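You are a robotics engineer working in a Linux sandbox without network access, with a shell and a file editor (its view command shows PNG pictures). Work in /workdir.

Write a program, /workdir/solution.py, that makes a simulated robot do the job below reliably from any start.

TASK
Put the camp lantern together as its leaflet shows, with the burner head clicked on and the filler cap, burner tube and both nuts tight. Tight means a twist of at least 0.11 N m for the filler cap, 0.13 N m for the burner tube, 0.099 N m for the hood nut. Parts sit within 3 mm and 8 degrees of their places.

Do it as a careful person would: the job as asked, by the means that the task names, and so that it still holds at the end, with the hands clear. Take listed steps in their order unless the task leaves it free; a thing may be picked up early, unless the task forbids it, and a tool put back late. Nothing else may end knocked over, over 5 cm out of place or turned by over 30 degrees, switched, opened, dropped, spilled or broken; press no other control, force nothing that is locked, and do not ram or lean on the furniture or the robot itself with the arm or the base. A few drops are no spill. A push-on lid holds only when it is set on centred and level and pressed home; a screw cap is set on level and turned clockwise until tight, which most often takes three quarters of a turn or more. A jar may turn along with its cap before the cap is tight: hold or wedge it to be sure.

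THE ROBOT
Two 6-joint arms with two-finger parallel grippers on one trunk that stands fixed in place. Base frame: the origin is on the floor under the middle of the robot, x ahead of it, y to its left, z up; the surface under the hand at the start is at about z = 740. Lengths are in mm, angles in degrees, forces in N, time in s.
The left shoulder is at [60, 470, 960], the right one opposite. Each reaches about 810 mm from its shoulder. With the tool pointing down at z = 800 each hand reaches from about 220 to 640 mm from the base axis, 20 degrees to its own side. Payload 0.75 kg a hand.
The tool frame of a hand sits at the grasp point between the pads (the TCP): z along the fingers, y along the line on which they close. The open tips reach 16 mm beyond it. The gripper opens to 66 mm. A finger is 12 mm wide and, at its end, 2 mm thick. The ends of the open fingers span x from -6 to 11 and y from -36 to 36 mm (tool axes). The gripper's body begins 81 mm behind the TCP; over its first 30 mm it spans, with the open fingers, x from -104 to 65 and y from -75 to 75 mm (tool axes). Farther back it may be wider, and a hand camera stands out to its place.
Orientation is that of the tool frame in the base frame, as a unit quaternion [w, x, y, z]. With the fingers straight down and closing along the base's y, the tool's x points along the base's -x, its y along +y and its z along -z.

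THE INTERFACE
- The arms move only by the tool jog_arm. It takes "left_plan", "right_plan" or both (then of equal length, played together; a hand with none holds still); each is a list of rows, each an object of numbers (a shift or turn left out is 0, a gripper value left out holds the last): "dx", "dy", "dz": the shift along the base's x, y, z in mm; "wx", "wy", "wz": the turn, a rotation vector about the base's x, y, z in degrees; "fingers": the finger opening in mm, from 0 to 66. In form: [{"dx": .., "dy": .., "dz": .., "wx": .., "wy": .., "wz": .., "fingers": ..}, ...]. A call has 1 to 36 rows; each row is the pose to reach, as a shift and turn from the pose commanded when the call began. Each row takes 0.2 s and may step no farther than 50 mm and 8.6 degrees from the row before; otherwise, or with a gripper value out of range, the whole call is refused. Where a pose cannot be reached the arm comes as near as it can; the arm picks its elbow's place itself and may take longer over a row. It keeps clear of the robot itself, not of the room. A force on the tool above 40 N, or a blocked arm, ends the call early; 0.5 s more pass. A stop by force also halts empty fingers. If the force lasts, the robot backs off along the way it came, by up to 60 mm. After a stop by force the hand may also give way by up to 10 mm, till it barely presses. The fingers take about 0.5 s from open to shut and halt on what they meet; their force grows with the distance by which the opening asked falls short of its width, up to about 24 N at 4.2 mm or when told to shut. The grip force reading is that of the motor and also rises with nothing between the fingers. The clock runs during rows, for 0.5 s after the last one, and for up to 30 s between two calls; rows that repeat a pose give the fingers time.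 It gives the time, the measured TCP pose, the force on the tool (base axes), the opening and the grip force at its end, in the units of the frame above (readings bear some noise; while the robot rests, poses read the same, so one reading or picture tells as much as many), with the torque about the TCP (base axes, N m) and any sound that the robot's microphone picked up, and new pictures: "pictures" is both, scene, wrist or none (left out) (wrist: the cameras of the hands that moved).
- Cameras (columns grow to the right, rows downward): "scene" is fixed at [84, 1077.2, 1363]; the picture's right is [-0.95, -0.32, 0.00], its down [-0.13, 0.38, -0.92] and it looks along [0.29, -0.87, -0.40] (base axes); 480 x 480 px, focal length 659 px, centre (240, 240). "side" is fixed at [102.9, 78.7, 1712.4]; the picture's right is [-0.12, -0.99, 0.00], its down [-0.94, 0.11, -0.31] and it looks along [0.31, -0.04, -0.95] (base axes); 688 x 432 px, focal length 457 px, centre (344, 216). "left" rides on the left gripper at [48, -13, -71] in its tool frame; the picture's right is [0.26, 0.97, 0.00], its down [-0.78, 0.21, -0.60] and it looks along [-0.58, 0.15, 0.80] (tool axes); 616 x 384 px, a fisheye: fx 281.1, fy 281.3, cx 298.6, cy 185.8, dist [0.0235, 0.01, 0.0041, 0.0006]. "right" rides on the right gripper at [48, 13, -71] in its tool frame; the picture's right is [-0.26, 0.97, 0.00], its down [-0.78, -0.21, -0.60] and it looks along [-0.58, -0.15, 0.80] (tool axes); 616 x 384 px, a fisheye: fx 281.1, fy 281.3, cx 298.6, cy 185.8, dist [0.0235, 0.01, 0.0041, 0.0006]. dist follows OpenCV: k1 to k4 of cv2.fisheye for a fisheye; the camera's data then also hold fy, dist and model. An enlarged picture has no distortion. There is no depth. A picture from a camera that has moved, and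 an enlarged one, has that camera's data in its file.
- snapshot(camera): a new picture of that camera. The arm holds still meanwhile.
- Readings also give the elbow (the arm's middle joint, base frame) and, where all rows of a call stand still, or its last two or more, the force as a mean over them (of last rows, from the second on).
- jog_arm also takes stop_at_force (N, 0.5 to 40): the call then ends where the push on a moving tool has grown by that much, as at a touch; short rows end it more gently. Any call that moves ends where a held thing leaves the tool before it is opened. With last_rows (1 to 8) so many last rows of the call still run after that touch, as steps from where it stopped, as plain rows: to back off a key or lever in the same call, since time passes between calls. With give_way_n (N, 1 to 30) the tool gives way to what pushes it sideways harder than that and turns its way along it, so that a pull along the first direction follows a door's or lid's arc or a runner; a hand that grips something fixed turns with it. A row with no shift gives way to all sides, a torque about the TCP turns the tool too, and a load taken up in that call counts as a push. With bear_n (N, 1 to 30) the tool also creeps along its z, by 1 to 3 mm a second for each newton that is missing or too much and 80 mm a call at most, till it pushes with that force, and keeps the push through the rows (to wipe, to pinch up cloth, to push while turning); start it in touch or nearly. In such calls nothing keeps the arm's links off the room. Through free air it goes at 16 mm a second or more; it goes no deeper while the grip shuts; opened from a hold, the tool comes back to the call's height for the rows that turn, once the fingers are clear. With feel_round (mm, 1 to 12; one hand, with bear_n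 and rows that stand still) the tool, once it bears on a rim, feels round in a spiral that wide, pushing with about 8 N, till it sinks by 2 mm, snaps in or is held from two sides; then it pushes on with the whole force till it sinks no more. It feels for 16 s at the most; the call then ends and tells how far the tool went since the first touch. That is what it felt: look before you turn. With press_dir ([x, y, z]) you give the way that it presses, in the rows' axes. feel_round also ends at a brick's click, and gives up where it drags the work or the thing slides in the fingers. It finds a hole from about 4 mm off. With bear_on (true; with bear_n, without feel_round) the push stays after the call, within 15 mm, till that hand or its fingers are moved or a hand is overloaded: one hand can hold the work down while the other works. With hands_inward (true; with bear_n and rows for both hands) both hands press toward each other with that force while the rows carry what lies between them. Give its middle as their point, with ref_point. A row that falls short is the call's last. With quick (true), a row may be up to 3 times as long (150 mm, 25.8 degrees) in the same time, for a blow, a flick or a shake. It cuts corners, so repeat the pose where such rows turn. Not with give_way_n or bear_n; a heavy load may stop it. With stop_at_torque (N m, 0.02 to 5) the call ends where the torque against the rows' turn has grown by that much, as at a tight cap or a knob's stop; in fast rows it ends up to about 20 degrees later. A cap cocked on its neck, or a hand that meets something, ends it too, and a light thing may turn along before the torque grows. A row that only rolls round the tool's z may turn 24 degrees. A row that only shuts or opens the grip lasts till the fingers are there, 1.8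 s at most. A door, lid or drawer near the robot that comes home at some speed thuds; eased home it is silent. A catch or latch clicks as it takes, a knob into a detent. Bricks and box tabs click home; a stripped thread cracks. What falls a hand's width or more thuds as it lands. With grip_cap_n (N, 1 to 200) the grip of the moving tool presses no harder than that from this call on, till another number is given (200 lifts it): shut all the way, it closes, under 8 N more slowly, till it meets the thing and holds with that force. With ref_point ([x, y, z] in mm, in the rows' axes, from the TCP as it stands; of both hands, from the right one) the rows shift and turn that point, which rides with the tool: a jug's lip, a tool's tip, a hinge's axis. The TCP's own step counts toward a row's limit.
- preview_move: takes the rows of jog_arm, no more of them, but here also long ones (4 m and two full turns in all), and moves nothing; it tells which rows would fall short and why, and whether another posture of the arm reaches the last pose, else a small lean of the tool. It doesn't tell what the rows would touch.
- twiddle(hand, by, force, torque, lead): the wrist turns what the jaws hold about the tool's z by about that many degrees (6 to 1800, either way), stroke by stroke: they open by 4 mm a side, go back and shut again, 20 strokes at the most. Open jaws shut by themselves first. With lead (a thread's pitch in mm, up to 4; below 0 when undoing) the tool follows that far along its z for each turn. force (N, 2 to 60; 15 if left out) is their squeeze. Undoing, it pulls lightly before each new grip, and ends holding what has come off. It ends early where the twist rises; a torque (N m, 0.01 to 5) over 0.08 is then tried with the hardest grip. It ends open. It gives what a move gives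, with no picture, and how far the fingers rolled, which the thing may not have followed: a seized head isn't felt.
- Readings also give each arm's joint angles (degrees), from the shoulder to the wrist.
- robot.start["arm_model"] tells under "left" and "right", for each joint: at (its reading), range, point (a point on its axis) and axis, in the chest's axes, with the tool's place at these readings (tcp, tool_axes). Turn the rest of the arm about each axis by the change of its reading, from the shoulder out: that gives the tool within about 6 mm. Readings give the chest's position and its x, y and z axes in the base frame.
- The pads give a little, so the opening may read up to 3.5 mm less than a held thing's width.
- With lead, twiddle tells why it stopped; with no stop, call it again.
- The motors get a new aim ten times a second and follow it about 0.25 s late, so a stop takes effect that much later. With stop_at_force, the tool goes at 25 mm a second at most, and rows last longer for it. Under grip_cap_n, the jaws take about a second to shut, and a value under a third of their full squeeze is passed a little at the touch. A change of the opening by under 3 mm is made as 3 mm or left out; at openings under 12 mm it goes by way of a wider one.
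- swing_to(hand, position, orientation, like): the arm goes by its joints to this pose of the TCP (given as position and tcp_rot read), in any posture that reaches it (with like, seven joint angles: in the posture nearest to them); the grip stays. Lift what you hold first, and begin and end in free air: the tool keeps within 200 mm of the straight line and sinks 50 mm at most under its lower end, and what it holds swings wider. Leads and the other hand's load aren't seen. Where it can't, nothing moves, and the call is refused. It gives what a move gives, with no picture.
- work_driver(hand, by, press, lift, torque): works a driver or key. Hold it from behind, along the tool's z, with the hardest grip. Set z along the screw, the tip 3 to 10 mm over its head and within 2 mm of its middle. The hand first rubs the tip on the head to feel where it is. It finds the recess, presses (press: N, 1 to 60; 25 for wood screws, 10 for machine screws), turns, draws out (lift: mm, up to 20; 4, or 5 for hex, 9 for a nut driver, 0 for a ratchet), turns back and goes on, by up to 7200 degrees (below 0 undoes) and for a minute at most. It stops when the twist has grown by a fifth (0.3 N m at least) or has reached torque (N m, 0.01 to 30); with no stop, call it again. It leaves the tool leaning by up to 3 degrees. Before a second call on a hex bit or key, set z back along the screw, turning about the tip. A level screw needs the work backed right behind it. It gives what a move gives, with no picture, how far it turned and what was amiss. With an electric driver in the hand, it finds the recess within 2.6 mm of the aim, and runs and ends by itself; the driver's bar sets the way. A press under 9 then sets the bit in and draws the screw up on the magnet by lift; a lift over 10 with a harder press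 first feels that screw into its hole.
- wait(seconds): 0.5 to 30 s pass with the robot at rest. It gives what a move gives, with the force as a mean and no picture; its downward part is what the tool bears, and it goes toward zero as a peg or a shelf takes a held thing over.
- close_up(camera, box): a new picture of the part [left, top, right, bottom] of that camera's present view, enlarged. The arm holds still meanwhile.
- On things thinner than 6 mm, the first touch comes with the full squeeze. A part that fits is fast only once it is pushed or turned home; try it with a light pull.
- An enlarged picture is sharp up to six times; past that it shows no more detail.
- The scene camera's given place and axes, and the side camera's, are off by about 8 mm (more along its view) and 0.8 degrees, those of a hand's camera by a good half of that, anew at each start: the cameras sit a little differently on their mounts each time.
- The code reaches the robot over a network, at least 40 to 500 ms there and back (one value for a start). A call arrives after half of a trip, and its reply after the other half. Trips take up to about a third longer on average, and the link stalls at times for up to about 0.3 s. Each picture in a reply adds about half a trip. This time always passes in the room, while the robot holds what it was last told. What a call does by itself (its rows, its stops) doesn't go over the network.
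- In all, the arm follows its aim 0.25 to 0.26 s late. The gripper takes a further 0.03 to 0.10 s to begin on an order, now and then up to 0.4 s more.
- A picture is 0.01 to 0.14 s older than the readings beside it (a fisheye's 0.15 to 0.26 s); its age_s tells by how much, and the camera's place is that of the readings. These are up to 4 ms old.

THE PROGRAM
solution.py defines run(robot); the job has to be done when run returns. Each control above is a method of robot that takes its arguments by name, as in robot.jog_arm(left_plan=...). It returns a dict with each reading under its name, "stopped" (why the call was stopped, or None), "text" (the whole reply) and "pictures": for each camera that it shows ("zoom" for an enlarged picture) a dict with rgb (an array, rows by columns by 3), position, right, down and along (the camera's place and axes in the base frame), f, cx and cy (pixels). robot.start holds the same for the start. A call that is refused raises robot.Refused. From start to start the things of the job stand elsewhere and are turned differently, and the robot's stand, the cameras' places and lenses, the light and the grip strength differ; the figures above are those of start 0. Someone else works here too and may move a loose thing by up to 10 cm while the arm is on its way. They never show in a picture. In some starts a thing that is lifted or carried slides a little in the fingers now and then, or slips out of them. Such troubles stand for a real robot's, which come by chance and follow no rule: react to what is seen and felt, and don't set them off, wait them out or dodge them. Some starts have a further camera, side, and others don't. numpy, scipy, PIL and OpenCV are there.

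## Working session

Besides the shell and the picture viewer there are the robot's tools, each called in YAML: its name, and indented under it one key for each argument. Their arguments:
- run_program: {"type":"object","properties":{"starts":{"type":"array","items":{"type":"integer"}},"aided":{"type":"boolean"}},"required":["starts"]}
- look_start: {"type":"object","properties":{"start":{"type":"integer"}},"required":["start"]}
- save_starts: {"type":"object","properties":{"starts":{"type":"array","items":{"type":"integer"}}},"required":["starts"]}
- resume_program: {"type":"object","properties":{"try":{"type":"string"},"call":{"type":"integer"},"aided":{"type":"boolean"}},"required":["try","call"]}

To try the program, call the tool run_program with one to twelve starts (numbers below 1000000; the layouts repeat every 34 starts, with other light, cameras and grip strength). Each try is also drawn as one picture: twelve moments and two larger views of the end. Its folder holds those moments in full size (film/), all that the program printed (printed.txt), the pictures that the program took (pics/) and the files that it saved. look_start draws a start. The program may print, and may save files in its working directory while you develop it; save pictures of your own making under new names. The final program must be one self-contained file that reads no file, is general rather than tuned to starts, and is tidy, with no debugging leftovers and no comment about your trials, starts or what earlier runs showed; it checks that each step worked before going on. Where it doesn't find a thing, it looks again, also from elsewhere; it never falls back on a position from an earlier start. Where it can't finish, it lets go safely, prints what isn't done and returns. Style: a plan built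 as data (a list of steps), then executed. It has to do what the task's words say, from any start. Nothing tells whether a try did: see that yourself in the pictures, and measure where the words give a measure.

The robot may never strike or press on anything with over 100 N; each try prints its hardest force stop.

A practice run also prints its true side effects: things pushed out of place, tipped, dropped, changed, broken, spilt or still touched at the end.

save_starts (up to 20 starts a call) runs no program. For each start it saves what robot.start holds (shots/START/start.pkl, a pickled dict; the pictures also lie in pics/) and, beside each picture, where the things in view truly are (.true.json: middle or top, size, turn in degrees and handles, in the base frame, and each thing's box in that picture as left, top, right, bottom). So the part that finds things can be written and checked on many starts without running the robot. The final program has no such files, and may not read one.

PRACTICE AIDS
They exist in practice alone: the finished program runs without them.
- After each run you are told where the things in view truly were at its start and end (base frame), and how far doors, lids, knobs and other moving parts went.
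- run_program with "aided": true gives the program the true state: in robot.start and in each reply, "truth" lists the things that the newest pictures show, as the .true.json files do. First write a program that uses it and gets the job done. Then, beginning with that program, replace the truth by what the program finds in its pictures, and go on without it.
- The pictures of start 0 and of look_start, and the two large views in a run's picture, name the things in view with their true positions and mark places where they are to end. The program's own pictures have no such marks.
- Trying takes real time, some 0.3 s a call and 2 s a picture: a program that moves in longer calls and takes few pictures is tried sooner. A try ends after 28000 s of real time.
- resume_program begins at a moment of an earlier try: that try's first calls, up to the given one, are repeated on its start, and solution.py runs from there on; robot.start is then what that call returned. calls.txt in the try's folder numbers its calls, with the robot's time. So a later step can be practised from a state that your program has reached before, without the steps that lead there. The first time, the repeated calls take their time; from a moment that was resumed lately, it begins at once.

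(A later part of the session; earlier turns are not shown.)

```bash
cd /workdir; cat src/a_head.py src/b_vision.py
```

```text
"""Puts the camp lantern together as its leaflet shows.

Every part is found by fitting the edges of its shape to the hand cameras'
pictures.  The tank is first slid to where both hands reach it from above;
then each part is taken, measured in the fingers, lined up with its seat,
set down and checked.  Lengths are in mm; poses are 4 x 4 matrices.
"""
import copy
from dataclasses import dataclass
from functools import lru_cache

import cv2
import numpy as np
from scipy.sparse import coo_matrix, csgraph
from scipy.spatial import ConvexHull, cKDTree
from scipy.spatial.transform import Rotation


# ---------------------------------------------------------------- geometry

def pose(shift=(0, 0, 0), turn=(0, 0, 0)):
    """The pose with this shift and this rotation vector (degrees)."""
    T = np.eye(4)
    T[:3, :3] = Rotation.from_rotvec(np.array(turn, float), degrees=True).as_matrix()
    T[:3, 3] = shift
    return T


def inv(T):
    U = np.eye(4)
    U[:3, :3] = T[:3, :3].T
    U[:3, 3] = -T[:3, :3].T @ T[:3, 3]
    return U


def apply(T, points):
    return np.asarray(points, float) @ T[:3, :3].T + T[:3, 3]


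def turn_of(T):
    """The rotation vector of a pose, in degrees."""
    return Rotation.from_matrix(T[:3, :3]).as_rotvec(degrees=True)


def yaw_of(T):
    """Of a thing that stands, or that is tipped about its own y."""
    return np.degrees(np.arctan2(-T[0, 1], T[1, 1]))


def tilt_of(T):
    return np.degrees(np.arccos(np.clip(T[2, 2], -1, 1)))


def upright(point, yaw=0.0):
    return pose(point, (0, 0, yaw))


def flat(T, height=740.0):
    """The upright pose at this height that is nearest to a pose."""
    return upright((*T[:2, 3], height), yaw_of(T))


def wrap(angle, period=360.0):
    return (angle + period / 2) % period - period / 2


def norm(v):
    return np.linalg.norm(v, axis=-1)


def unit(v):
    v = np.asarray(v, float)
    return v / np.maximum(norm(v), 1e-12)[..., None]


# ------------------------------------------------------------------ shapes

class Lathe:
    """A turned solid.  Its outline of (r, z) runs with the solid on the left;
    a third value of 0 marks a corner that shows no line of its own."""

    def __init__(self, outline, at=(0, 0), sides=True):
        self.rz = np.array([p[:2] for p in outline], float)
        self.sharp = np.array([len(p) < 3 and p[0] > 0 for p in outline])
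        self.at = np.array([*at, 0.0])
        self.sides = sides
        run = unit(np.diff(self.rz, axis=0))
        self.normal = np.c_[run[:, 1], -run[:, 0]]

    def edges(self, eye, step):
        """Points, tangents and outward normals of the lines seen from eye."""
        eye = eye - self.at
        far, toward = np.hypot(eye[0], eye[1]) + 1e-9, np.arctan2(eye[1], eye[0])
        (r, z), (nr, nz) = self.rz.T, self.normal.T
        closed = np.allclose(self.rz[0], self.rz[-1])
        found = []
        for j in range(len(r) - closed):
            if r[j] <= 0:
                continue
            beside = [k % len(nr) for k in (j - 1, j) if closed or 0 <= k < len(nr)]
            a = np.linspace(0, 2 * np.pi, max(12, int(2 * np.pi * r[j] / step)), False)
            facing = sum(nr[k] * (far * np.cos(a) - r[j]) + nz[k] * (eye[2] - z[j]) > 0
                         for k in beside)
            a = toward + a[facing >= 1 if self.sharp[j] else facing == len(beside) - 1]
            c, s, one = np.cos(a), np.sin(a), np.ones(len(a))
            n = unit(self.normal[beside].sum(0))
            if self.sharp[j] or len(beside) == 2:
                found.append(np.c_[r[j] * c, r[j] * s, z[j] * one, -s, c, 0 * one,
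                                   n[0] * c, n[0] * s, n[1] * one])
        for k in np.flatnonzero((nr > 0.05) & self.sides):
            cos = (r[k] - nz[k] * (eye[2] - z[k]) / nr[k]) / far
            count = int(round(norm(self.rz[k + 1] - self.rz[k]) / step))
            if abs(cos) >= 1 or count == 0:
                continue
            t = (np.arange(count)[:, None] + 0.5) / count
            rr, zz = (self.rz[k] + t * (self.rz[k + 1] - self.rz[k])).T
            for a in (toward + np.arccos(cos), toward - np.arccos(cos)):
                c, s = np.cos(a), np.sin(a)
                rest = [-nz[k] * c, -nz[k] * s, nr[k], nr[k] * c, nr[k] * s, nz[k]]
                found.append(np.c_[rr * c, rr * s, zz, np.tile(rest, (count, 1))])
        found = np.vstack(found + [np.zeros((0, 9))])
        found[:, :3] += self.at
        return found

    def skin(self):
        """Points all over the surface."""
        rings = [a + t * (b - a) for a, b in zip(self.rz, self.rz[1:])
                 for t in np.linspace(0, 1, int(norm(b - a) / 6) + 1, False)]
        return self.at + [(r * np.cos(a), r * np.sin(a), z) for r, z in [*rings, self.rz[-1]]
                          for a in np.linspace(0, 2 * np.pi, int(r) + 3, False)]

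    def hides(self, points, eye):
        """Whether the solid lies between each point and the eye."""
        p, d = points - self.at, eye - points
        (r, z), (nr, nz) = self.rz.T, self.normal.T
        level = nr * r[:-1] + nz * z[:-1]
        u, v = level - nz * p[:, 2:], -nz * d[:, 2:]
        a = nr ** 2 * (d[:, :2] ** 2).sum(1)[:, None] - v * v
        b = nr ** 2 * (p[:, :2] * d[:, :2]).sum(1)[:, None] - u * v
        c = nr ** 2 * (p[:, :2] ** 2).sum(1)[:, None] - u * u
        square = b * b - a * c
        a = np.where(abs(a) < 1e-9, 1e-9, a)
        hit = np.zeros(len(p), bool)
        for sign in (-1, 1):
            t = (-b + sign * np.sqrt(np.maximum(square, 0))) / a
            radius = np.hypot(p[:, :1] + t * d[:, :1], p[:, 1:2] + t * d[:, 1:2])
            dr, dz = radius - r[:-1], p[:, 2:] + t * d[:, 2:] - z[:-1]
            along = (nr * dz - nz * dr) / norm(np.diff(self.rz, axis=0))
            hit |= ((t > 0) & (t < 1) & (along >= 0) & (along <= 1)
                    & (abs(nr * dr + nz * dz) < 0.01)).any(1)
        return hit


class Lines:
    """Straight lines on a surface that faces the given way."""

    def __init__(self, ends, normal=(0, 0, 1)):
        self.ends = np.array(ends, float).reshape(-1, 2, 3)
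        self.normals = np.broadcast_to(np.array(normal, float), (len(self.ends), 3))

    def edges(self, eye, step):
        found = [np.zeros((0, 9))]
        for (a, b), n in zip(self.ends, self.normals):
            count = int(round(norm(b - a) / step))
            t = (np.arange(count)[:, None] + 0.5) / max(count, 1)
            found.append(np.c_[a + t * (b - a), np.tile([*unit(b - a), *n], (count, 1))])
        return np.vstack(found)

    def skin(self):
        return self.edges(None, 5.0)[:, :3]

    def hides(self, points, eye):
        return np.zeros(len(points), bool)


class Hull(Lines):
    """The convex solid round some corners; a plain one shows no lines."""

    def __init__(self, corners, plain=False):
        hull = ConvexHull(corners)
        self.planes, self.corners = hull.equations, hull.points[hull.vertices]
        ends, normals = [], []
        for i, others in enumerate([] if plain else hull.neighbors):
            for k, j in enumerate(others):
                if i < j and self.planes[i, :3] @ self.planes[j, :3] < 0.9:
                    ends.append(hull.points[np.delete(hull.simplices[i], k)])
                    normals.append(unit(self.planes[i, :3] + self.planes[j, :3]))
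        super().__init__(ends, np.reshape(normals, (-1, 3)))

    def hides(self, points, eye):
        height = points @ self.planes[:, :3].T + self.planes[:, 3]
        rate = (eye - points) @ self.planes[:, :3].T + 1e-12
        t = -height / rate
        return (np.where(rate < 0, t, 0).max(1).clip(0)
                < np.where(rate > 0, t, 1).min(1).clip(None, 1))


class Placed:
    """Some solids at a pose, as one solid; a clear one hides nothing."""

    def __init__(self, solids, at=np.eye(4), lines=True, clear=False):
        self.solids, self.at, self.lines, self.clear = solids, at, lines, clear

    def outlines(self, eye, step):
        """The edges of each simple solid in it."""
        eye, found = apply(inv(self.at), eye), []
        for solid in self.solids if self.lines else []:
            found += (solid.outlines(eye, step) if isinstance(solid, Placed)
                      else [solid.edges(eye, step)])
        return [np.c_[apply(self.at, e[:, :3]), e[:, 3:6] @ self.at[:3, :3].T,
                      e[:, 6:] @ self.at[:3, :3].T] for e in found]

    def skin(self):
        return apply(self.at, np.vstack([solid.skin() for solid in self.solids]))

    def hides(self, points, eye):
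        back = inv(self.at)
        points, eye = apply(back, points), apply(back, eye)
        hidden = np.zeros(len(points), bool)
        for solid in [] if self.clear else self.solids:
            hidden[~hidden] = solid.hides(points[~hidden], eye)
        return hidden


def box(x, y, z):
    return [(a, b, c) for a in x for b in y for c in z]


# ---------------------------------------------------------------- pictures

def camera_pose(data):
    T = np.eye(4)
    T[:3, :3] = Rotation.from_matrix(
        np.c_[data["right"], data["down"], data["along"]]).as_matrix()
    T[:3, 3] = data["position"]
    return T


class Picture:
    """A picture, its lens, its camera's pose and the solids that ride with it."""

    PAD = 40

    def __init__(self, data, at, screens=()):
        self.maps = {}
        self.rgb = np.asarray(data["rgb"])
        self.image = np.sqrt(self.rgb.astype(np.float32) + 8) * 16
        self.f = np.array([data["f"], data.get("fy", data["f"])], float)
        self.centre = np.array([data["cx"], data["cy"]], float) - 0.5
        self.dist = data.get("dist")
        self.at, self.eye, self.screens = at, at[:3, 3], list(screens)
        self.size = np.array(self.rgb.shape[1::-1])

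    def by_blueness(self):
        """The same picture with glass standing out from wood."""
        other = copy.copy(self)
        r, g, b = np.moveaxis(cv2.GaussianBlur(self.rgb.astype(np.float32), (0, 0), 0.8), -1, 0)
        other.maps = {}
        other.image = np.dstack([500 * (b - r) / (b + r + 30), 4 * np.sqrt(g + 8)])
        return other

    def project(self, points):
        p = apply(inv(self.at), points)
        if self.dist is None:
            return self.centre + self.f * p[..., :2] / np.maximum(p[..., 2:], 1.0)
        off = np.maximum(norm(p[..., :2]), 1e-9)
        a = np.arctan2(off, p[..., 2])
        bent = a * np.polyval([*self.dist[::-1], 1.0], a * a)
        return self.centre + self.f * p[..., :2] * (bent / off)[..., None]

    def holds(self, pixels, margin=3):
        return ((pixels > margin) & (pixels < self.size - 1 - margin)).all(-1)

    def shows(self, points):
        """The share of these points that are in the picture and not behind the fingers."""
        seen = self.holds(self.project(points))
        for screen in self.screens:
            seen &= ~screen.hides(points, self.eye)
        return seen.mean()

    def scale(self, point):
        """Pixels per mm at a point."""
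        return norm(self.project(point + self.at[:3, 0]) - self.project(point))

    def colours(self, pixels, image=None):
        grid = np.asarray(pixels, np.float32).reshape(len(pixels), -1, 2)
        return cv2.remap(self.image if image is None else image, grid, None, cv2.INTER_LINEAR,
                         borderMode=cv2.BORDER_REPLICATE).reshape(*np.shape(pixels)[:-1], -1)

    def visible_edges(self, thing, others=(), spacing=5.0):
        """The points and tangents of a placed thing's lines that this picture shows,
        and weights that give its small features their due."""
        lines = thing.outlines(self.eye, spacing / self.scale(thing.at[:3, 3]))
        e = np.vstack([np.c_[line, np.full(len(line), k)] for k, line in enumerate(lines)])
        e = e[self.holds(self.project(e[:, :3]))]
        for solid in [thing, *others, *self.screens]:
            clear = e[:, :3] + 0.12 * e[:, 6:9] + 0.6 * unit(self.eye - e[:, :3])
            e = e[~solid.hides(clear, self.eye)]
        owner = e[:, 9].astype(int)
        weights = np.bincount(owner).clip(25)[owner] ** -0.5
        return e[:, :3], e[:, 3:6], weights / max(weights.sum(), 1e-9)

    def across(self, points, tangents):
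        """The pixels of points on lines, and the unit normals of these lines there."""
        pixels = self.project(points)
        run = unit(self.project(points + 0.05 * tangents) - pixels)
        return pixels, np.c_[-run[:, 1], run[:, 0]]

    def steps(self, pixels, normals, reach, stride=1.0):
        """How strongly the colour changes across a line, at offsets along each normal."""
        offsets = np.arange(-reach - 1, reach + 2) * stride
        grid = (pixels[:, None, None] + offsets[:, None, None] * normals[:, None, None]
                + np.array([-2, -1, 0, 1, 2.0])[:, None] * (normals[:, None, None, ::-1] * (1, -1)))
        line = self.colours(grid).mean(2)
        return norm(line[:, 2:] - line[:, :-2])

    def edge_maps(self, k):
        """For twelve directions, where the picture, k times smaller, has such an edge."""
        if k not in self.maps:
            small = cv2.resize(self.image, None, fx=1 / k, fy=1 / k, interpolation=cv2.INTER_AREA)
            small = cv2.GaussianBlur(small, (0, 0), 0.7)
            gx, gy = (cv2.Sobel(small, cv2.CV_32F, a, 1 - a) / 4 for a in (1, 0))
            self.maps[k] = []
            for a in np.arange(12, dtype=np.float32) * np.pi / 12:
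                c, s = np.cos(a), np.sin(a)
                g = np.maximum(norm(c * gx + s * gy) - 1.5 * norm(c * gy - s * gx), 0)
                self.maps[k].append(np.pad(cv2.GaussianBlur(g / (g + 14), (0, 0), 0.9), self.PAD))
        return self.maps[k]


# ---------------------------------------------------------- fitting shapes

def shifted(picture, thing, doubt, search, others=()):
    """The pose within search mm of a placed thing's at which its lines match best,
    and how well they do."""
    points, tangents, weights = picture.visible_edges(thing, others, 7.0)
    if len(points) < 8:
        return 0.0, thing.at
    middle = points.mean(0)
    reach = search * picture.scale(middle)
    k = max(1, round(reach / 24))
    r, maps = int(reach / k) + 1, picture.edge_maps(k)
    pixels, normals = picture.across(points, tangents)
    ways = np.round(np.arctan2(normals[:, 1], normals[:, 0]) / np.pi * 12).astype(int) % 12
    cells = np.round((pixels + 0.5) / k - 0.5).astype(int) + Picture.PAD
    score = sum(weight * maps[way][y - r:y + r + 1, x - r:x + r + 1]
                for weight, way, (x, y) in zip(weights, ways, cells))
    shift = (np.array(np.unravel_index(score.argmax(), score.shape))[::-1] - r) * k
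    J = (picture.project(middle + 0.01 * np.eye(3)) - picture.project(middle)).T / 0.01
    gain = doubt[:3, :3] @ J.T
    return score.max(), pose(gain @ np.linalg.solve(J @ gain + 1e-3 * np.eye(2), shift)) @ thing.at


def nearest_edges(picture, pixels, normals, reach):
    """For each point of a line: the offset of the likeliest edge, and its weight."""
    r = int(np.ceil(reach)) + 1
    g = picture.steps(pixels, normals, r)
    peak = (g[:, 1:-1] >= g[:, :-2]) & (g[:, 1:-1] > g[:, 2:])
    firm = g[:, 1:-1] ** 2 / (g[:, 1:-1] ** 2 + 10.0 ** 2)
    score = peak * firm * np.exp(-0.5 * (np.arange(1 - r, r) / (0.7 * reach)) ** 2)
    best, rows = score.argmax(1), np.arange(len(g))
    a, b, c = (g[rows, best + i] for i in range(3))
    offset = best + 1 - r + (0.5 * (a - c) / np.minimum(a - 2 * b + c, -1e-6)).clip(-0.5, 0.5)
    return offset, firm[rows, best] * peak[rows, best]


def spread(*deviations):
    """The covariance of independent errors: shifts along x, y, z and turns round them."""
    return np.diag(np.square(deviations, dtype=float))


def change(before, after, pivot=(0, 0, 0)):
    """The shift of a thing's pivot and its turn between two poses."""
    return np.r_[apply(after, pivot) - apply(before, pivot), turn_of(after @ inv(before))]


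def changed(at, by, pivot=(0, 0, 0)):
    centre = apply(at, pivot)
    return pose(centre + by[:3], by[3:]) @ pose(-centre) @ at


def settled(at, model, pivot):
    """The pose nearest to at that has the tilt and the height of the model."""
    shift = change(model, at, pivot)[:2]
    return changed(model, (*shift, 0, 0, 0, yaw_of(at) - yaw_of(model)), pivot)


class Fit:
    """A fitted pose, its covariance, and the share of the lines in view that lie on edges."""

    def __init__(self, at, doubt, share=0.0, count=0):
        self.at, self.doubt, self.share, self.count = at, doubt, share, count


def refine(view, solids, at, guess, doubt, others, pivot):
    """Moves the solids from a pose till their lines lie on the picture's edges."""
    stiff = np.linalg.inv(doubt)
    for stage, reach in enumerate((9, 7, 6, 5, 4, 3, 3, 2.5, 2.5, 2.5)):
        if stage in (0, 3, 7):
            x, t, due = view.visible_edges(Placed(solids, at), others)
            x, t = apply(inv(at), x), t @ at[:3, :3]
        if len(x) < 12:
            return Fit(at, doubt)
        points = apply(at, x)
        pixels, normals = view.across(points, t @ at[:3, :3].T)
        offset, firm = nearest_edges(view, pixels, normals, reach)
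        pull = np.stack([((view.project(points + 0.01 * a) - pixels) * normals).sum(1)
                         for a in np.eye(3)], 1) / 0.01
        J = np.c_[pull, np.radians(np.cross(points - apply(at, pivot), pull))]
        weight = firm * due * min(len(x), 40) / ((0.35 * reach) ** 2 + (0.15 * norm(pull)) ** 2)
        off, move = change(guess, at, pivot), np.zeros(6)
        for _ in range(4):
            w = weight / (1 + ((offset - J @ move) / (0.35 * reach)) ** 2)
            left = np.linalg.inv(J.T * w @ J + stiff)
            move = left @ (J.T * w @ offset - stiff @ off)
        at = changed(at, move, pivot)
    return Fit(at, left, due @ (firm * (abs(offset - J @ move) < 1.7)), len(x))


def fit(view, solids, guess, doubt, search, others=(), pivot=(0, 0, 0), yaws=()):
    """The pose of the solids that matches a picture best.  doubt is the covariance of the
    guess at the pivot; the search goes so many mm to all sides, and through these yaws."""
    def likeliest(poses, reach, count):
        starts = [shifted(view, Placed(solids, at), doubt, reach, others) for at in poses]
        return [at for _, at in sorted(starts, key=lambda start: -start[0])[:count]]

    def best(starts):
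        return max((refine(view, solids, at, guess, doubt, others, pivot) for at in starts),
                   key=lambda f: f.share)

    def turned(at, angles):
        return [changed(at, (0, 0, 0, 0, 0, angle), pivot) for angle in angles]

    def staggered(poses, by):
        return [pose(d * by * ray) @ at for d in depths for at in poses]

    ray = unit(apply(guess, pivot) - view.eye)
    vague = (ray @ np.linalg.inv(doubt[:3, :3]) @ ray) ** -0.5
    depths = np.arange(-2.4, 2.5, 1.2 if vague > 2 else 2.4) if vague > 0.8 else [0]
    starts = likeliest(turned(guess, yaws), search, 2) if len(yaws) > 1 else [guess]
    found = best(likeliest(staggered(starts, vague), search, 3))
    for _ in range(3):
        starts, before = [found.at], found.share
        if len(yaws):
            starts += likeliest(turned(found.at, {-6, -4, -2, 2, 4, 6, *yaws}), 1.5, 2)
        if len(yaws) and np.ptp(yaws) > 180:
            starts += likeliest(turned(found.at, range(174, 187, 2)), 1.5, 2)
        if vague > 2 and found.share < 0.75:
            starts += likeliest(staggered([found.at], vague / 2), 8, 2)
        found = best(starts)
        if found.share < before + 0.03:
            break
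    return found
```

```bash
cd /workdir; cat src/c_shapes.py src/d_arm.py
```

```text
# -------------------------------------------------------------- the things

TABLE = 740.0
ROD = 37.0      # from the lantern's axis to a rod
PORT = 41.1     # from the tank's axis to the pump bush and to the filler neck


def hole(radius, z, at):
    return Lathe([(radius + 0.5, z + 0.01, 0), (radius, z + 0.01), (radius, z - 0.01, 0)], at)


def bore(radius):
    """The start of the outline of a part that is hollow from below."""
    return [(0, 9), (radius, 9, 0), (radius, 0)]


def rim(corners):
    return Lines([(corners[i], corners[i - 1]) for i in range(len(corners))])


SHAPES = {
    "tank": [
        Lathe([(0, 0), (58.8, 0), (58.8, 2, 0), (56.5, 4.9), (56.5, 41.5, 0), (55.6, 45.2, 0),
               (54.4, 48.6, 0), (52.4, 51, 0), (50.6, 52), (23.45, 52), (23.45, 54.9),
               (21.5, 57), (0, 57)]),
        Lathe([(8.35, 52), (8.35, 56.9), (5.45, 56.9), (5.45, 40)], (0, PORT)),
        Lathe([(8, 52), (8, 60.9), (7, 62), (0, 62)], (0, -PORT)),
        Hull(box((-5.95, 5.95), (-7.95, 7.95), (57, 84.9)) + box((-4.6, 4.6), (-6.5, 6.5), (87.3,))),
        Lathe([(3.95, 87.3), (3.95, 96.3), (2.95, 98), (0, 98)]),
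        Placed([Lathe([(0, 65.5), (10.9, 65.5), (10.9, 71), (0, 71)]),
                Lathe([(2.4, 56.4, 0), (2.4, 65.5)])], pose((0, 0, 35.9), (0, -90, 0)))],
    "block": [Hull(box((-65, 65), (-85, 85), (0, 27)))],
    "plunger": [Lathe([(0, 0), (4.2, 0), (5, 0.8), (5, 5.6), (2.47, 5.6), (2.47, 36.4), (8.2, 36.4),
                       (8.8, 37.1), (8.8, 48.9), (7.85, 50), (0, 50)])],
    "cap": [Lathe([*bore(8.45), (11.85, 0), (11.85, 9.45), (11.85, 12.9), (10.9, 14), (0, 14)])],
    "collar": [Lathe([(23.95, 0), (27, 0), (27, 27.3), (26.65, 27.8), (23.95, 27.8),
                      (23.95, 0)])],
    "frame": [
        Lathe([(0, 0), (43, 0), (43, 3), (32.35, 3), (32.35, 9), (29.6, 9), (29.6, 3), (13, 3),
               (13, 8), (0, 8)]),
        rim([(6.35, 8.35, 8), (-6.35, 8.35, 8), (-6.35, -8.35, 8), (6.35, -8.35, 8)]),
        *(Lathe([(2.3, 3), (2.3, 73.15), (2.3, 84.1), (1.4, 85.1), (0, 85.1)], (0, y))
          for y in (ROD, -ROD))],
    "tube": [Lathe([*bore(4.3), (8.85, 0), (8.85, 12.5), (6.45, 12.5), (6.45, 22), (4, 22), (4, 27),
                    (3, 28), (0, 28)])],
    "head": [Lathe([*bore(4.4), (12.9, 0), (12.9, 2.8), (12, 3.9, 0), (8, 3.9), (8, 12, 0),
                    (6.45, 14.2), (0, 14.2)])],
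    "mantle": [Lathe([*bore(8.5), (11.5, 0), (11.5, 11.6), (11.5, 11.9, 0), (12, 17.6, 0),
                      (10.5, 22.6, 0), (6.2, 26, 0), (2.9, 27, 0), (0, 27)])],
    "globe": [Placed([Lathe([(26.3, 0), (29.1, 0), (29.1, 68), (26.3, 68), (26.3, 0)])],
                     clear=True)],
    "hood": [Lathe([(0, 0), (48, 0), (48, 3), (21, 3), (21, 12.4, 0), (20.2, 13.3, 0),
                    (10, 15.3, 0), (0, 16)]),
             *(hole(3.25, 3, (0, y)) for y in (ROD, -ROD))],
    "nut": [Lathe([(2.75, 0), (5.5, 0), (5.5, 10.3), (7.95, 10.3), (7.95, 20.5), (7.5, 21),
                   (2.75, 21), (2.75, 0)])],
}

# Where the small parts stand on the block.
ON_BLOCK = {"plunger": (-38, 58, 5), "cap": (-38, 0, 27), "tube": (-38, -58, 27),
            "nut 1": (38, 58, 27), "nut 2": (38, 0, 27), "head": (38, -58, 27)}


def kind_of(name):
    return name.split()[0]


def shape_of(name):
    return SHAPES[kind_of(name)]


@dataclass
class Thread:
    """How a part is screwed down."""
    travel: float           # from where it is set on to its seat
    turn: float             # degrees that this takes
    stroke: float           # degrees that the fingers have room for, to either side
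    tight: float            # N m


@dataclass
class Part:
    """How a part is held and where it goes."""
    width: float            # between the fingers
    tips: float             # height of the finger tips over its foot
    seat: tuple             # of its foot on the tank
    gates: tuple            # heights of its foot where it meets a narrow place
    depth: float = 3.0      # by which it sinks past such a place when it is in
    lean: float = 55        # of the hand, at the most
    squeeze: float = 200    # of the grip, in N
    framed: bool = False    # whether the frame, not the tank, sets its place
    keyed: bool = False     # whether it goes on only in line with the rods
    blinds: bool = False    # whether it hides the tank from the camera while it is held
    across: tuple = None    # turns of the hand against the part that may be used
    tumbles: tuple = (90,)  # tilts at which it may come to rest after a fall
    stands: bool = True     # whether it can be stood on its foot
    thread: Thread = None
    clicks: bool = False


NUT = dict(lean=0, framed=True, tumbles=(90, 180), thread=Thread(4.3, 2150, 55, 0.099))
PARTS = {
    "tank": Part(16, 62, (0, 0, 0), (), across=(-20, -10, 0, 10, 20), tumbles=()),
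    "cap": Part(23.7, 6.5, (0, -PORT, 53), (62,), lean=0, tumbles=(90, 180),
                thread=Thread(4, 1070, 45, 0.11)),
    "plunger": Part(17.6, 39, (0, PORT, 21), (57,), tumbles=(84,), stands=False),
    "collar": Part(54, 15, (0, 0, 52), (57,)),
    "frame": Part(26, 3.8, (0, 0, 80), (98, 86), keyed=True, across=(70, 80, 90, 100, 110),
                  tumbles=(116,)),
    "tube": Part(17.7, 6.5, (0, 0, 88), (98,), lean=0, thread=Thread(5, 1470, 22, 0.13)),
    "head": Part(16, 5, (0, 0, 110), (116,), depth=1.3, lean=20, tumbles=(118, 180), clicks=True),
    "mantle": Part(23, 7, (0, 0, 114), (124.2,), squeeze=14),
    "globe": Part(58.2, 50, (0, 0, 83), (165, 89), squeeze=16, framed=True),
    "hood": Part(42, 5, (0, 0, 151), (165,), framed=True, keyed=True, blinds=True,
                 across=tuple(range(30, 151, 10)), tumbles=()),
    "nut 1": Part(15.9, 15.5, (0, ROD, 154), (165,), **NUT),
    "nut 2": Part(15.9, 15.5, (0, -ROD, 154), (165,), **NUT),
}


@lru_cache(None)
def skin_of(name):
    points = Placed(shape_of(name)).skin()
    return points[np.unique(np.round(points / 3), axis=0, return_index=True)[1]]


@lru_cache(None)
def length_of(name):
    return Placed(shape_of(name)).skin()[:, 2].max()


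def middle_of(name):
    return np.array([0, 0, length_of(name) / 2])


def resting(name, point, yaw=0.0, tilt=0.0):
    """The pose of a thing that rests at a tilt, with its middle over a point."""
    tipped = pose(turn=(0, tilt, 0))
    lowest = apply(tipped, Placed(shape_of(name)).skin())[:, 2].min()
    return upright(point, yaw) @ pose((-apply(tipped, middle_of(name))[0], 0, -lowest)) @ tipped


def lies(at):
    """Whether a part at this pose is on its side."""
    return 45 < tilt_of(at) < 135


# ---------------------------------------------------------------- the arms

class Trouble(Exception):
    """A step that did not work."""


class Lost(Trouble):
    """A thing is not where it was."""


def spin(axis, degrees):
    """Rotation matrices about y or z, for any number of angles."""
    c, s = np.cos(np.radians(degrees)), np.sin(np.radians(degrees))
    o, i = 0 * c, 0 * c + 1
    rows = [c, o, s, o, i, o, -s, o, c] if axis == "y" else [c, -s, o, s, c, o, o, o, i]
    return np.stack(rows, -1).reshape(*np.shape(c), 3, 3)


def pointing(tcp, heading, lean=0.0, roll=0.0):
    """A tool pose: the fingers lean from straight down toward the heading; without
    roll they close across the heading and the camera is on the near side."""
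    T = np.eye(4)
    T[:3, :3] = spin("z", heading) @ spin("y", 180.0 - lean) @ spin("z", roll)
    T[:3, 3] = tcp
    return T


class Links:
    """The kinematics of an arm.  Its angles are the waist's, the upper arm's from
    upright, the elbow's bend, the forearm's roll, the wrist's bend and the hand's roll."""

    def __init__(self, start, side):
        model = start["arm_model"][side]
        shoulder, elbow, wrist = np.array(model["point"])[[1, 3, 5]]
        self.shoulder = start["chest position"] + shoulder @ np.array(start["chest axes"])
        self.upper, self.fore = norm(elbow - shoulder), norm(wrist - elbow)
        self.hand = norm(model["tcp"] - wrist)

    def chain(self, q):
        """The tool's pose, and each joint's axis and a point on it."""
        waist = spin("z", q[0])
        upper = waist @ spin("y", q[1])
        fore = upper @ spin("y", q[2]) @ spin("z", q[3])
        elbow = self.shoulder + self.upper * upper[:, 2]
        wrist = elbow + self.fore * fore[:, 2]
        T = np.eye(4)
        T[:3, :3] = fore @ spin("y", q[4]) @ spin("z", q[5])
        T[:3, 3] = wrist + self.hand * T[:3, 2]
        axes = np.array([waist[:, 2], waist[:, 1], waist[:, 1], fore[:, 2], fore[:, 1], T[:3, 2]])
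        return T, axes, np.array([self.shoulder, self.shoulder, elbow, wrist, wrist, wrist])

    def pose(self, q):
        return self.chain(q)[0]

    def rates(self, q, point):
        """How a point that rides with the tool shifts and turns for a degree of each joint."""
        _, axes, points = self.chain(q)
        return np.c_[np.radians(np.cross(axes, point - points)), axes].T

    def angles(self, T):
        """The angles for a pose; the elbow is straight where it is out of reach."""
        w = T[:3, 3] - self.hand * T[:3, 2] - self.shoulder
        cos = (w @ w - self.upper ** 2 - self.fore ** 2) / (2 * self.upper * self.fore)
        bend = np.arccos(np.clip(cos, -1, 1))
        lift = (np.arctan2(norm(w[:2]), w[2])
                - np.arctan2(self.fore * np.sin(bend), self.upper + self.fore * np.cos(bend)))
        q = np.degrees([np.arctan2(w[1], w[0]), lift, bend])
        R = (spin("z", q[0]) @ spin("y", q[1] + q[2])).T @ T[:3, :3]
        return np.r_[q, np.degrees([np.arctan2(R[1, 2], R[0, 2]), np.arccos(R[2, 2].clip(-1, 1)),
                                    np.arctan2(R[2, 1], -R[2, 0])])]

    @staticmethod
    def room(q):
        """By how many degrees the angles keep clear of the limits and of straight joints."""
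        return min(80.3 - q[1], q[2] - 12, 160 - q[2], 100 - abs(q[3]), q[4] - 10, 122 - q[4],
                   170 - abs(q[5]))


class Arm:
    """An arm with soft joints.  Each joint trails its aim by up to its PLAY, so a move
    aims past its goal by that much, and the readings are used to correct what is left."""

    PLAY = np.array([0.10, 1.22, 0.28, 0.14, 0.14, 0.08])
    STIFFNESS = 1.2     # N for each mm by which the shoulder aims into what it presses on

    def __init__(self, robot, side):
        self.robot, self.side = robot, side
        self.links = Links(robot.start, side)
        self.offsets, self.snapped = np.zeros(6), False
        self.read(robot.start)
        self.aim, self.sag, self.tracked = self.q.copy(), np.array([0, -0.3, -0.5, 0, 0, 0]), True

    def read(self, reply):
        w, *xyz = reply[self.side + "_tcp_rot"]
        turn = Rotation.from_quat([*xyz, w]).as_rotvec(degrees=True)
        self.q = self.links.angles(pose(reply[self.side + "_position"], turn))
        self.gap = reply[self.side + "_finger_gap"]
        self.force = np.array(reply[self.side + "_contact_force"])
        self.torque = np.array(reply[self.side + "_torque"])
        self.reply = reply
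        self.snapped |= any(sound in reply["text"] for sound in ("snap", "click"))

    @property
    def tool(self):
        """Where the tool is thought to be."""
        return self.links.pose(self.q + self.offsets)

    def angles(self, T):
        """The readings at which the tool has this pose."""
        return self.links.angles(T) - self.offsets

    def raised(self, tool, height):
        """The angles that hold the tool this high, nearer to the shoulder if need be."""
        tool = pose((0, 0, max(height - tool[2, 3], 0))) @ tool
        inward = unit((self.links.shoulder - tool[:3, 3]) * (1, 1, 0))
        return next((q for q in (self.angles(pose(d * inward) @ tool) for d in range(0, 150, 3))
                     if q[2] > 15), self.angles(tool))

    def send(self, aims, gap=None, **options):
        """Takes the motors' aims through these angles, and then the fingers to a gap."""
        steps = [self.aim]
        for aim in aims:
            step = inv(self.links.pose(steps[-1])) @ self.links.pose(aim)
            count = int(max(norm(step[:3, 3]) / 42, norm(turn_of(step)) / 7.8)) + 1
            steps += list(np.linspace(steps[-1], aim, count + 1)[1:])
        for first in range(1, len(steps), 35):
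            base, rows = self.links.pose(self.aim + self.sag), []
            for aim in steps[first:first + 35]:
                T = self.links.pose(aim + self.sag)
                change = np.r_[T[:3, 3] - base[:3, 3], turn_of(T @ inv(base))]
                rows.append(dict(zip(("dx", "dy", "dz", "wx", "wy", "wz"), change.tolist())))
            if gap is not None and first + 35 >= len(steps):
                rows.append({**rows[-1], "fingers": float(gap)})
            self.read(self.robot.jog_arm(**{self.side + "_plan": rows}, **options))
            self.aim = aim
            if self.reply["stopped"]:
                self.aim, self.tracked = self.q.copy(), False
                raise Trouble(self.reply["stopped"])

    def follow(self, path, loaded=False):
        """Leads the joints along a path of readings, with their play taken up."""
        before, lag, aims = self.q, self.aim - self.q, []
        for last, q in zip([self.q, *path], path):
            lag = np.where(abs(q - last) > 0.01, np.sign(q - last) * self.PLAY, lag)
            aims += [q + lag] if aims else [last + lag, q + lag]
        self.send(aims + aims[-1:])
        if not loaded:
            self.find_aim(before, lag, range(6))

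    def find_aim(self, before, lag, joints):
        """Joints that have just moved freely show where their aims truly lie."""
        moved = ((self.q - before) * np.sign(lag) > 0.15) | (abs(self.q - before) > 2)
        lag = np.where(moved, lag, (self.aim - self.q).clip(-self.PLAY, self.PLAY))
        off = np.where(np.isin(range(6), joints), self.q + lag - self.aim, 0)
        self.aim, self.sag = self.aim + off, self.sag - self.tracked * off
        self.tracked |= moved[1:5].all()

    def line(self, target, pace=25.0, loaded=False):
        """Moves the tool straight to a pose, by pace mm a row at the most."""
        here = self.tool
        shift, turn = target[:3, 3] - here[:3, 3], turn_of(inv(here) @ target)
        count = int(max(norm(shift) / pace, norm(turn) / 7)) + 1
        path = [self.angles(pose(t * shift) @ here @ pose(turn=t * turn))
                for t in np.arange(1, count + 1) / count]
        if min(self.links.room(q) for q in path) < -4:
            raise Trouble("out of reach")
        self.follow(path, loaded)

    def slack(self):
        """The aim at which the arm stays where it is and presses on nothing."""
        return self.q + (self.aim - self.q).clip(-0.8 * self.PLAY, 0.8 * self.PLAY)

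    def roll(self, angle, force=None):
        """Turns the tool about its own axis, pressing it down with about this force."""
        aim = self.aim.copy()
        if force is not None:
            rate = abs(self.links.rates(self.q, self.tool[:3, 3])[2, 1])
            aim[1] = self.q[1] + self.PLAY[1] + force / self.STIFFNESS / rate
        self.send([aim, aim + np.eye(6)[5] * angle])

    def twist(self):
        """The torque with which the tool is turned clockwise."""
        return -self.torque @ self.tool[:3, 2]

    def error(self, target, point=(0, 0, 0)):
        """The shift of a point of the tool, and the turn, that are missing to a pose."""
        return apply(target, point) - apply(self.tool, point), turn_of(target @ inv(self.tool))

    def steer(self, point, goal, slack=0.3):
        """One step that lowers a point of the tool to a goal by waist, shoulder and wrist.
        If something stops it above the goal, the shoulder presses it there lightly."""
        before, here, lag = self.q, apply(self.tool, point), self.aim - self.q
        J = self.links.rates(self.q + self.offsets, here)[:3]
        wrist = max((3, 4), key=lambda k: abs(np.linalg.det(J[:2, [0, k]])))
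        sink = np.linalg.solve(J[:, [0, 1, wrist]], goal - here)[1]
        likely = np.clip(sink, 0, 2 / abs(J[2, 1])) * (lag[1] < self.PLAY[1] + 0.22)
        step = np.zeros(6)
        step[[0, wrist]] = np.linalg.solve(J[:2, [0, wrist]], (goal - here - likely * J[:, 1])[:2])
        step *= abs(step) * norm(J.T) > slack
        lag = np.where(step != 0, np.sign(step) * self.PLAY, lag)
        step[1], lag[1] = sink, self.PLAY[1]
        self.send([self.q + lag + step] * 2)
        self.find_aim(before, lag, [0, wrist])

    def alight(self, target, point, across=0.7):
        """Brings a point of the tool from above to where it lies at a pose."""
        shift, turn = self.error(target, point)
        if not -7 < shift[2] < 2.5 or norm(turn) > 1.6 or norm(shift[:2]) > 5:
            if shift[2] > -7:
                self.line(pose((0, 0, 9)) @ target, 5)
            self.line(pose((0, 0, 3)) @ target, 4)
        for _ in range(6):
            shift, _ = self.error(target, point)
            if norm(shift[:2]) < across and shift[2] > -1.3:
                break
            self.steer(point, apply(target, point) + (0, 0, 0.5))
```

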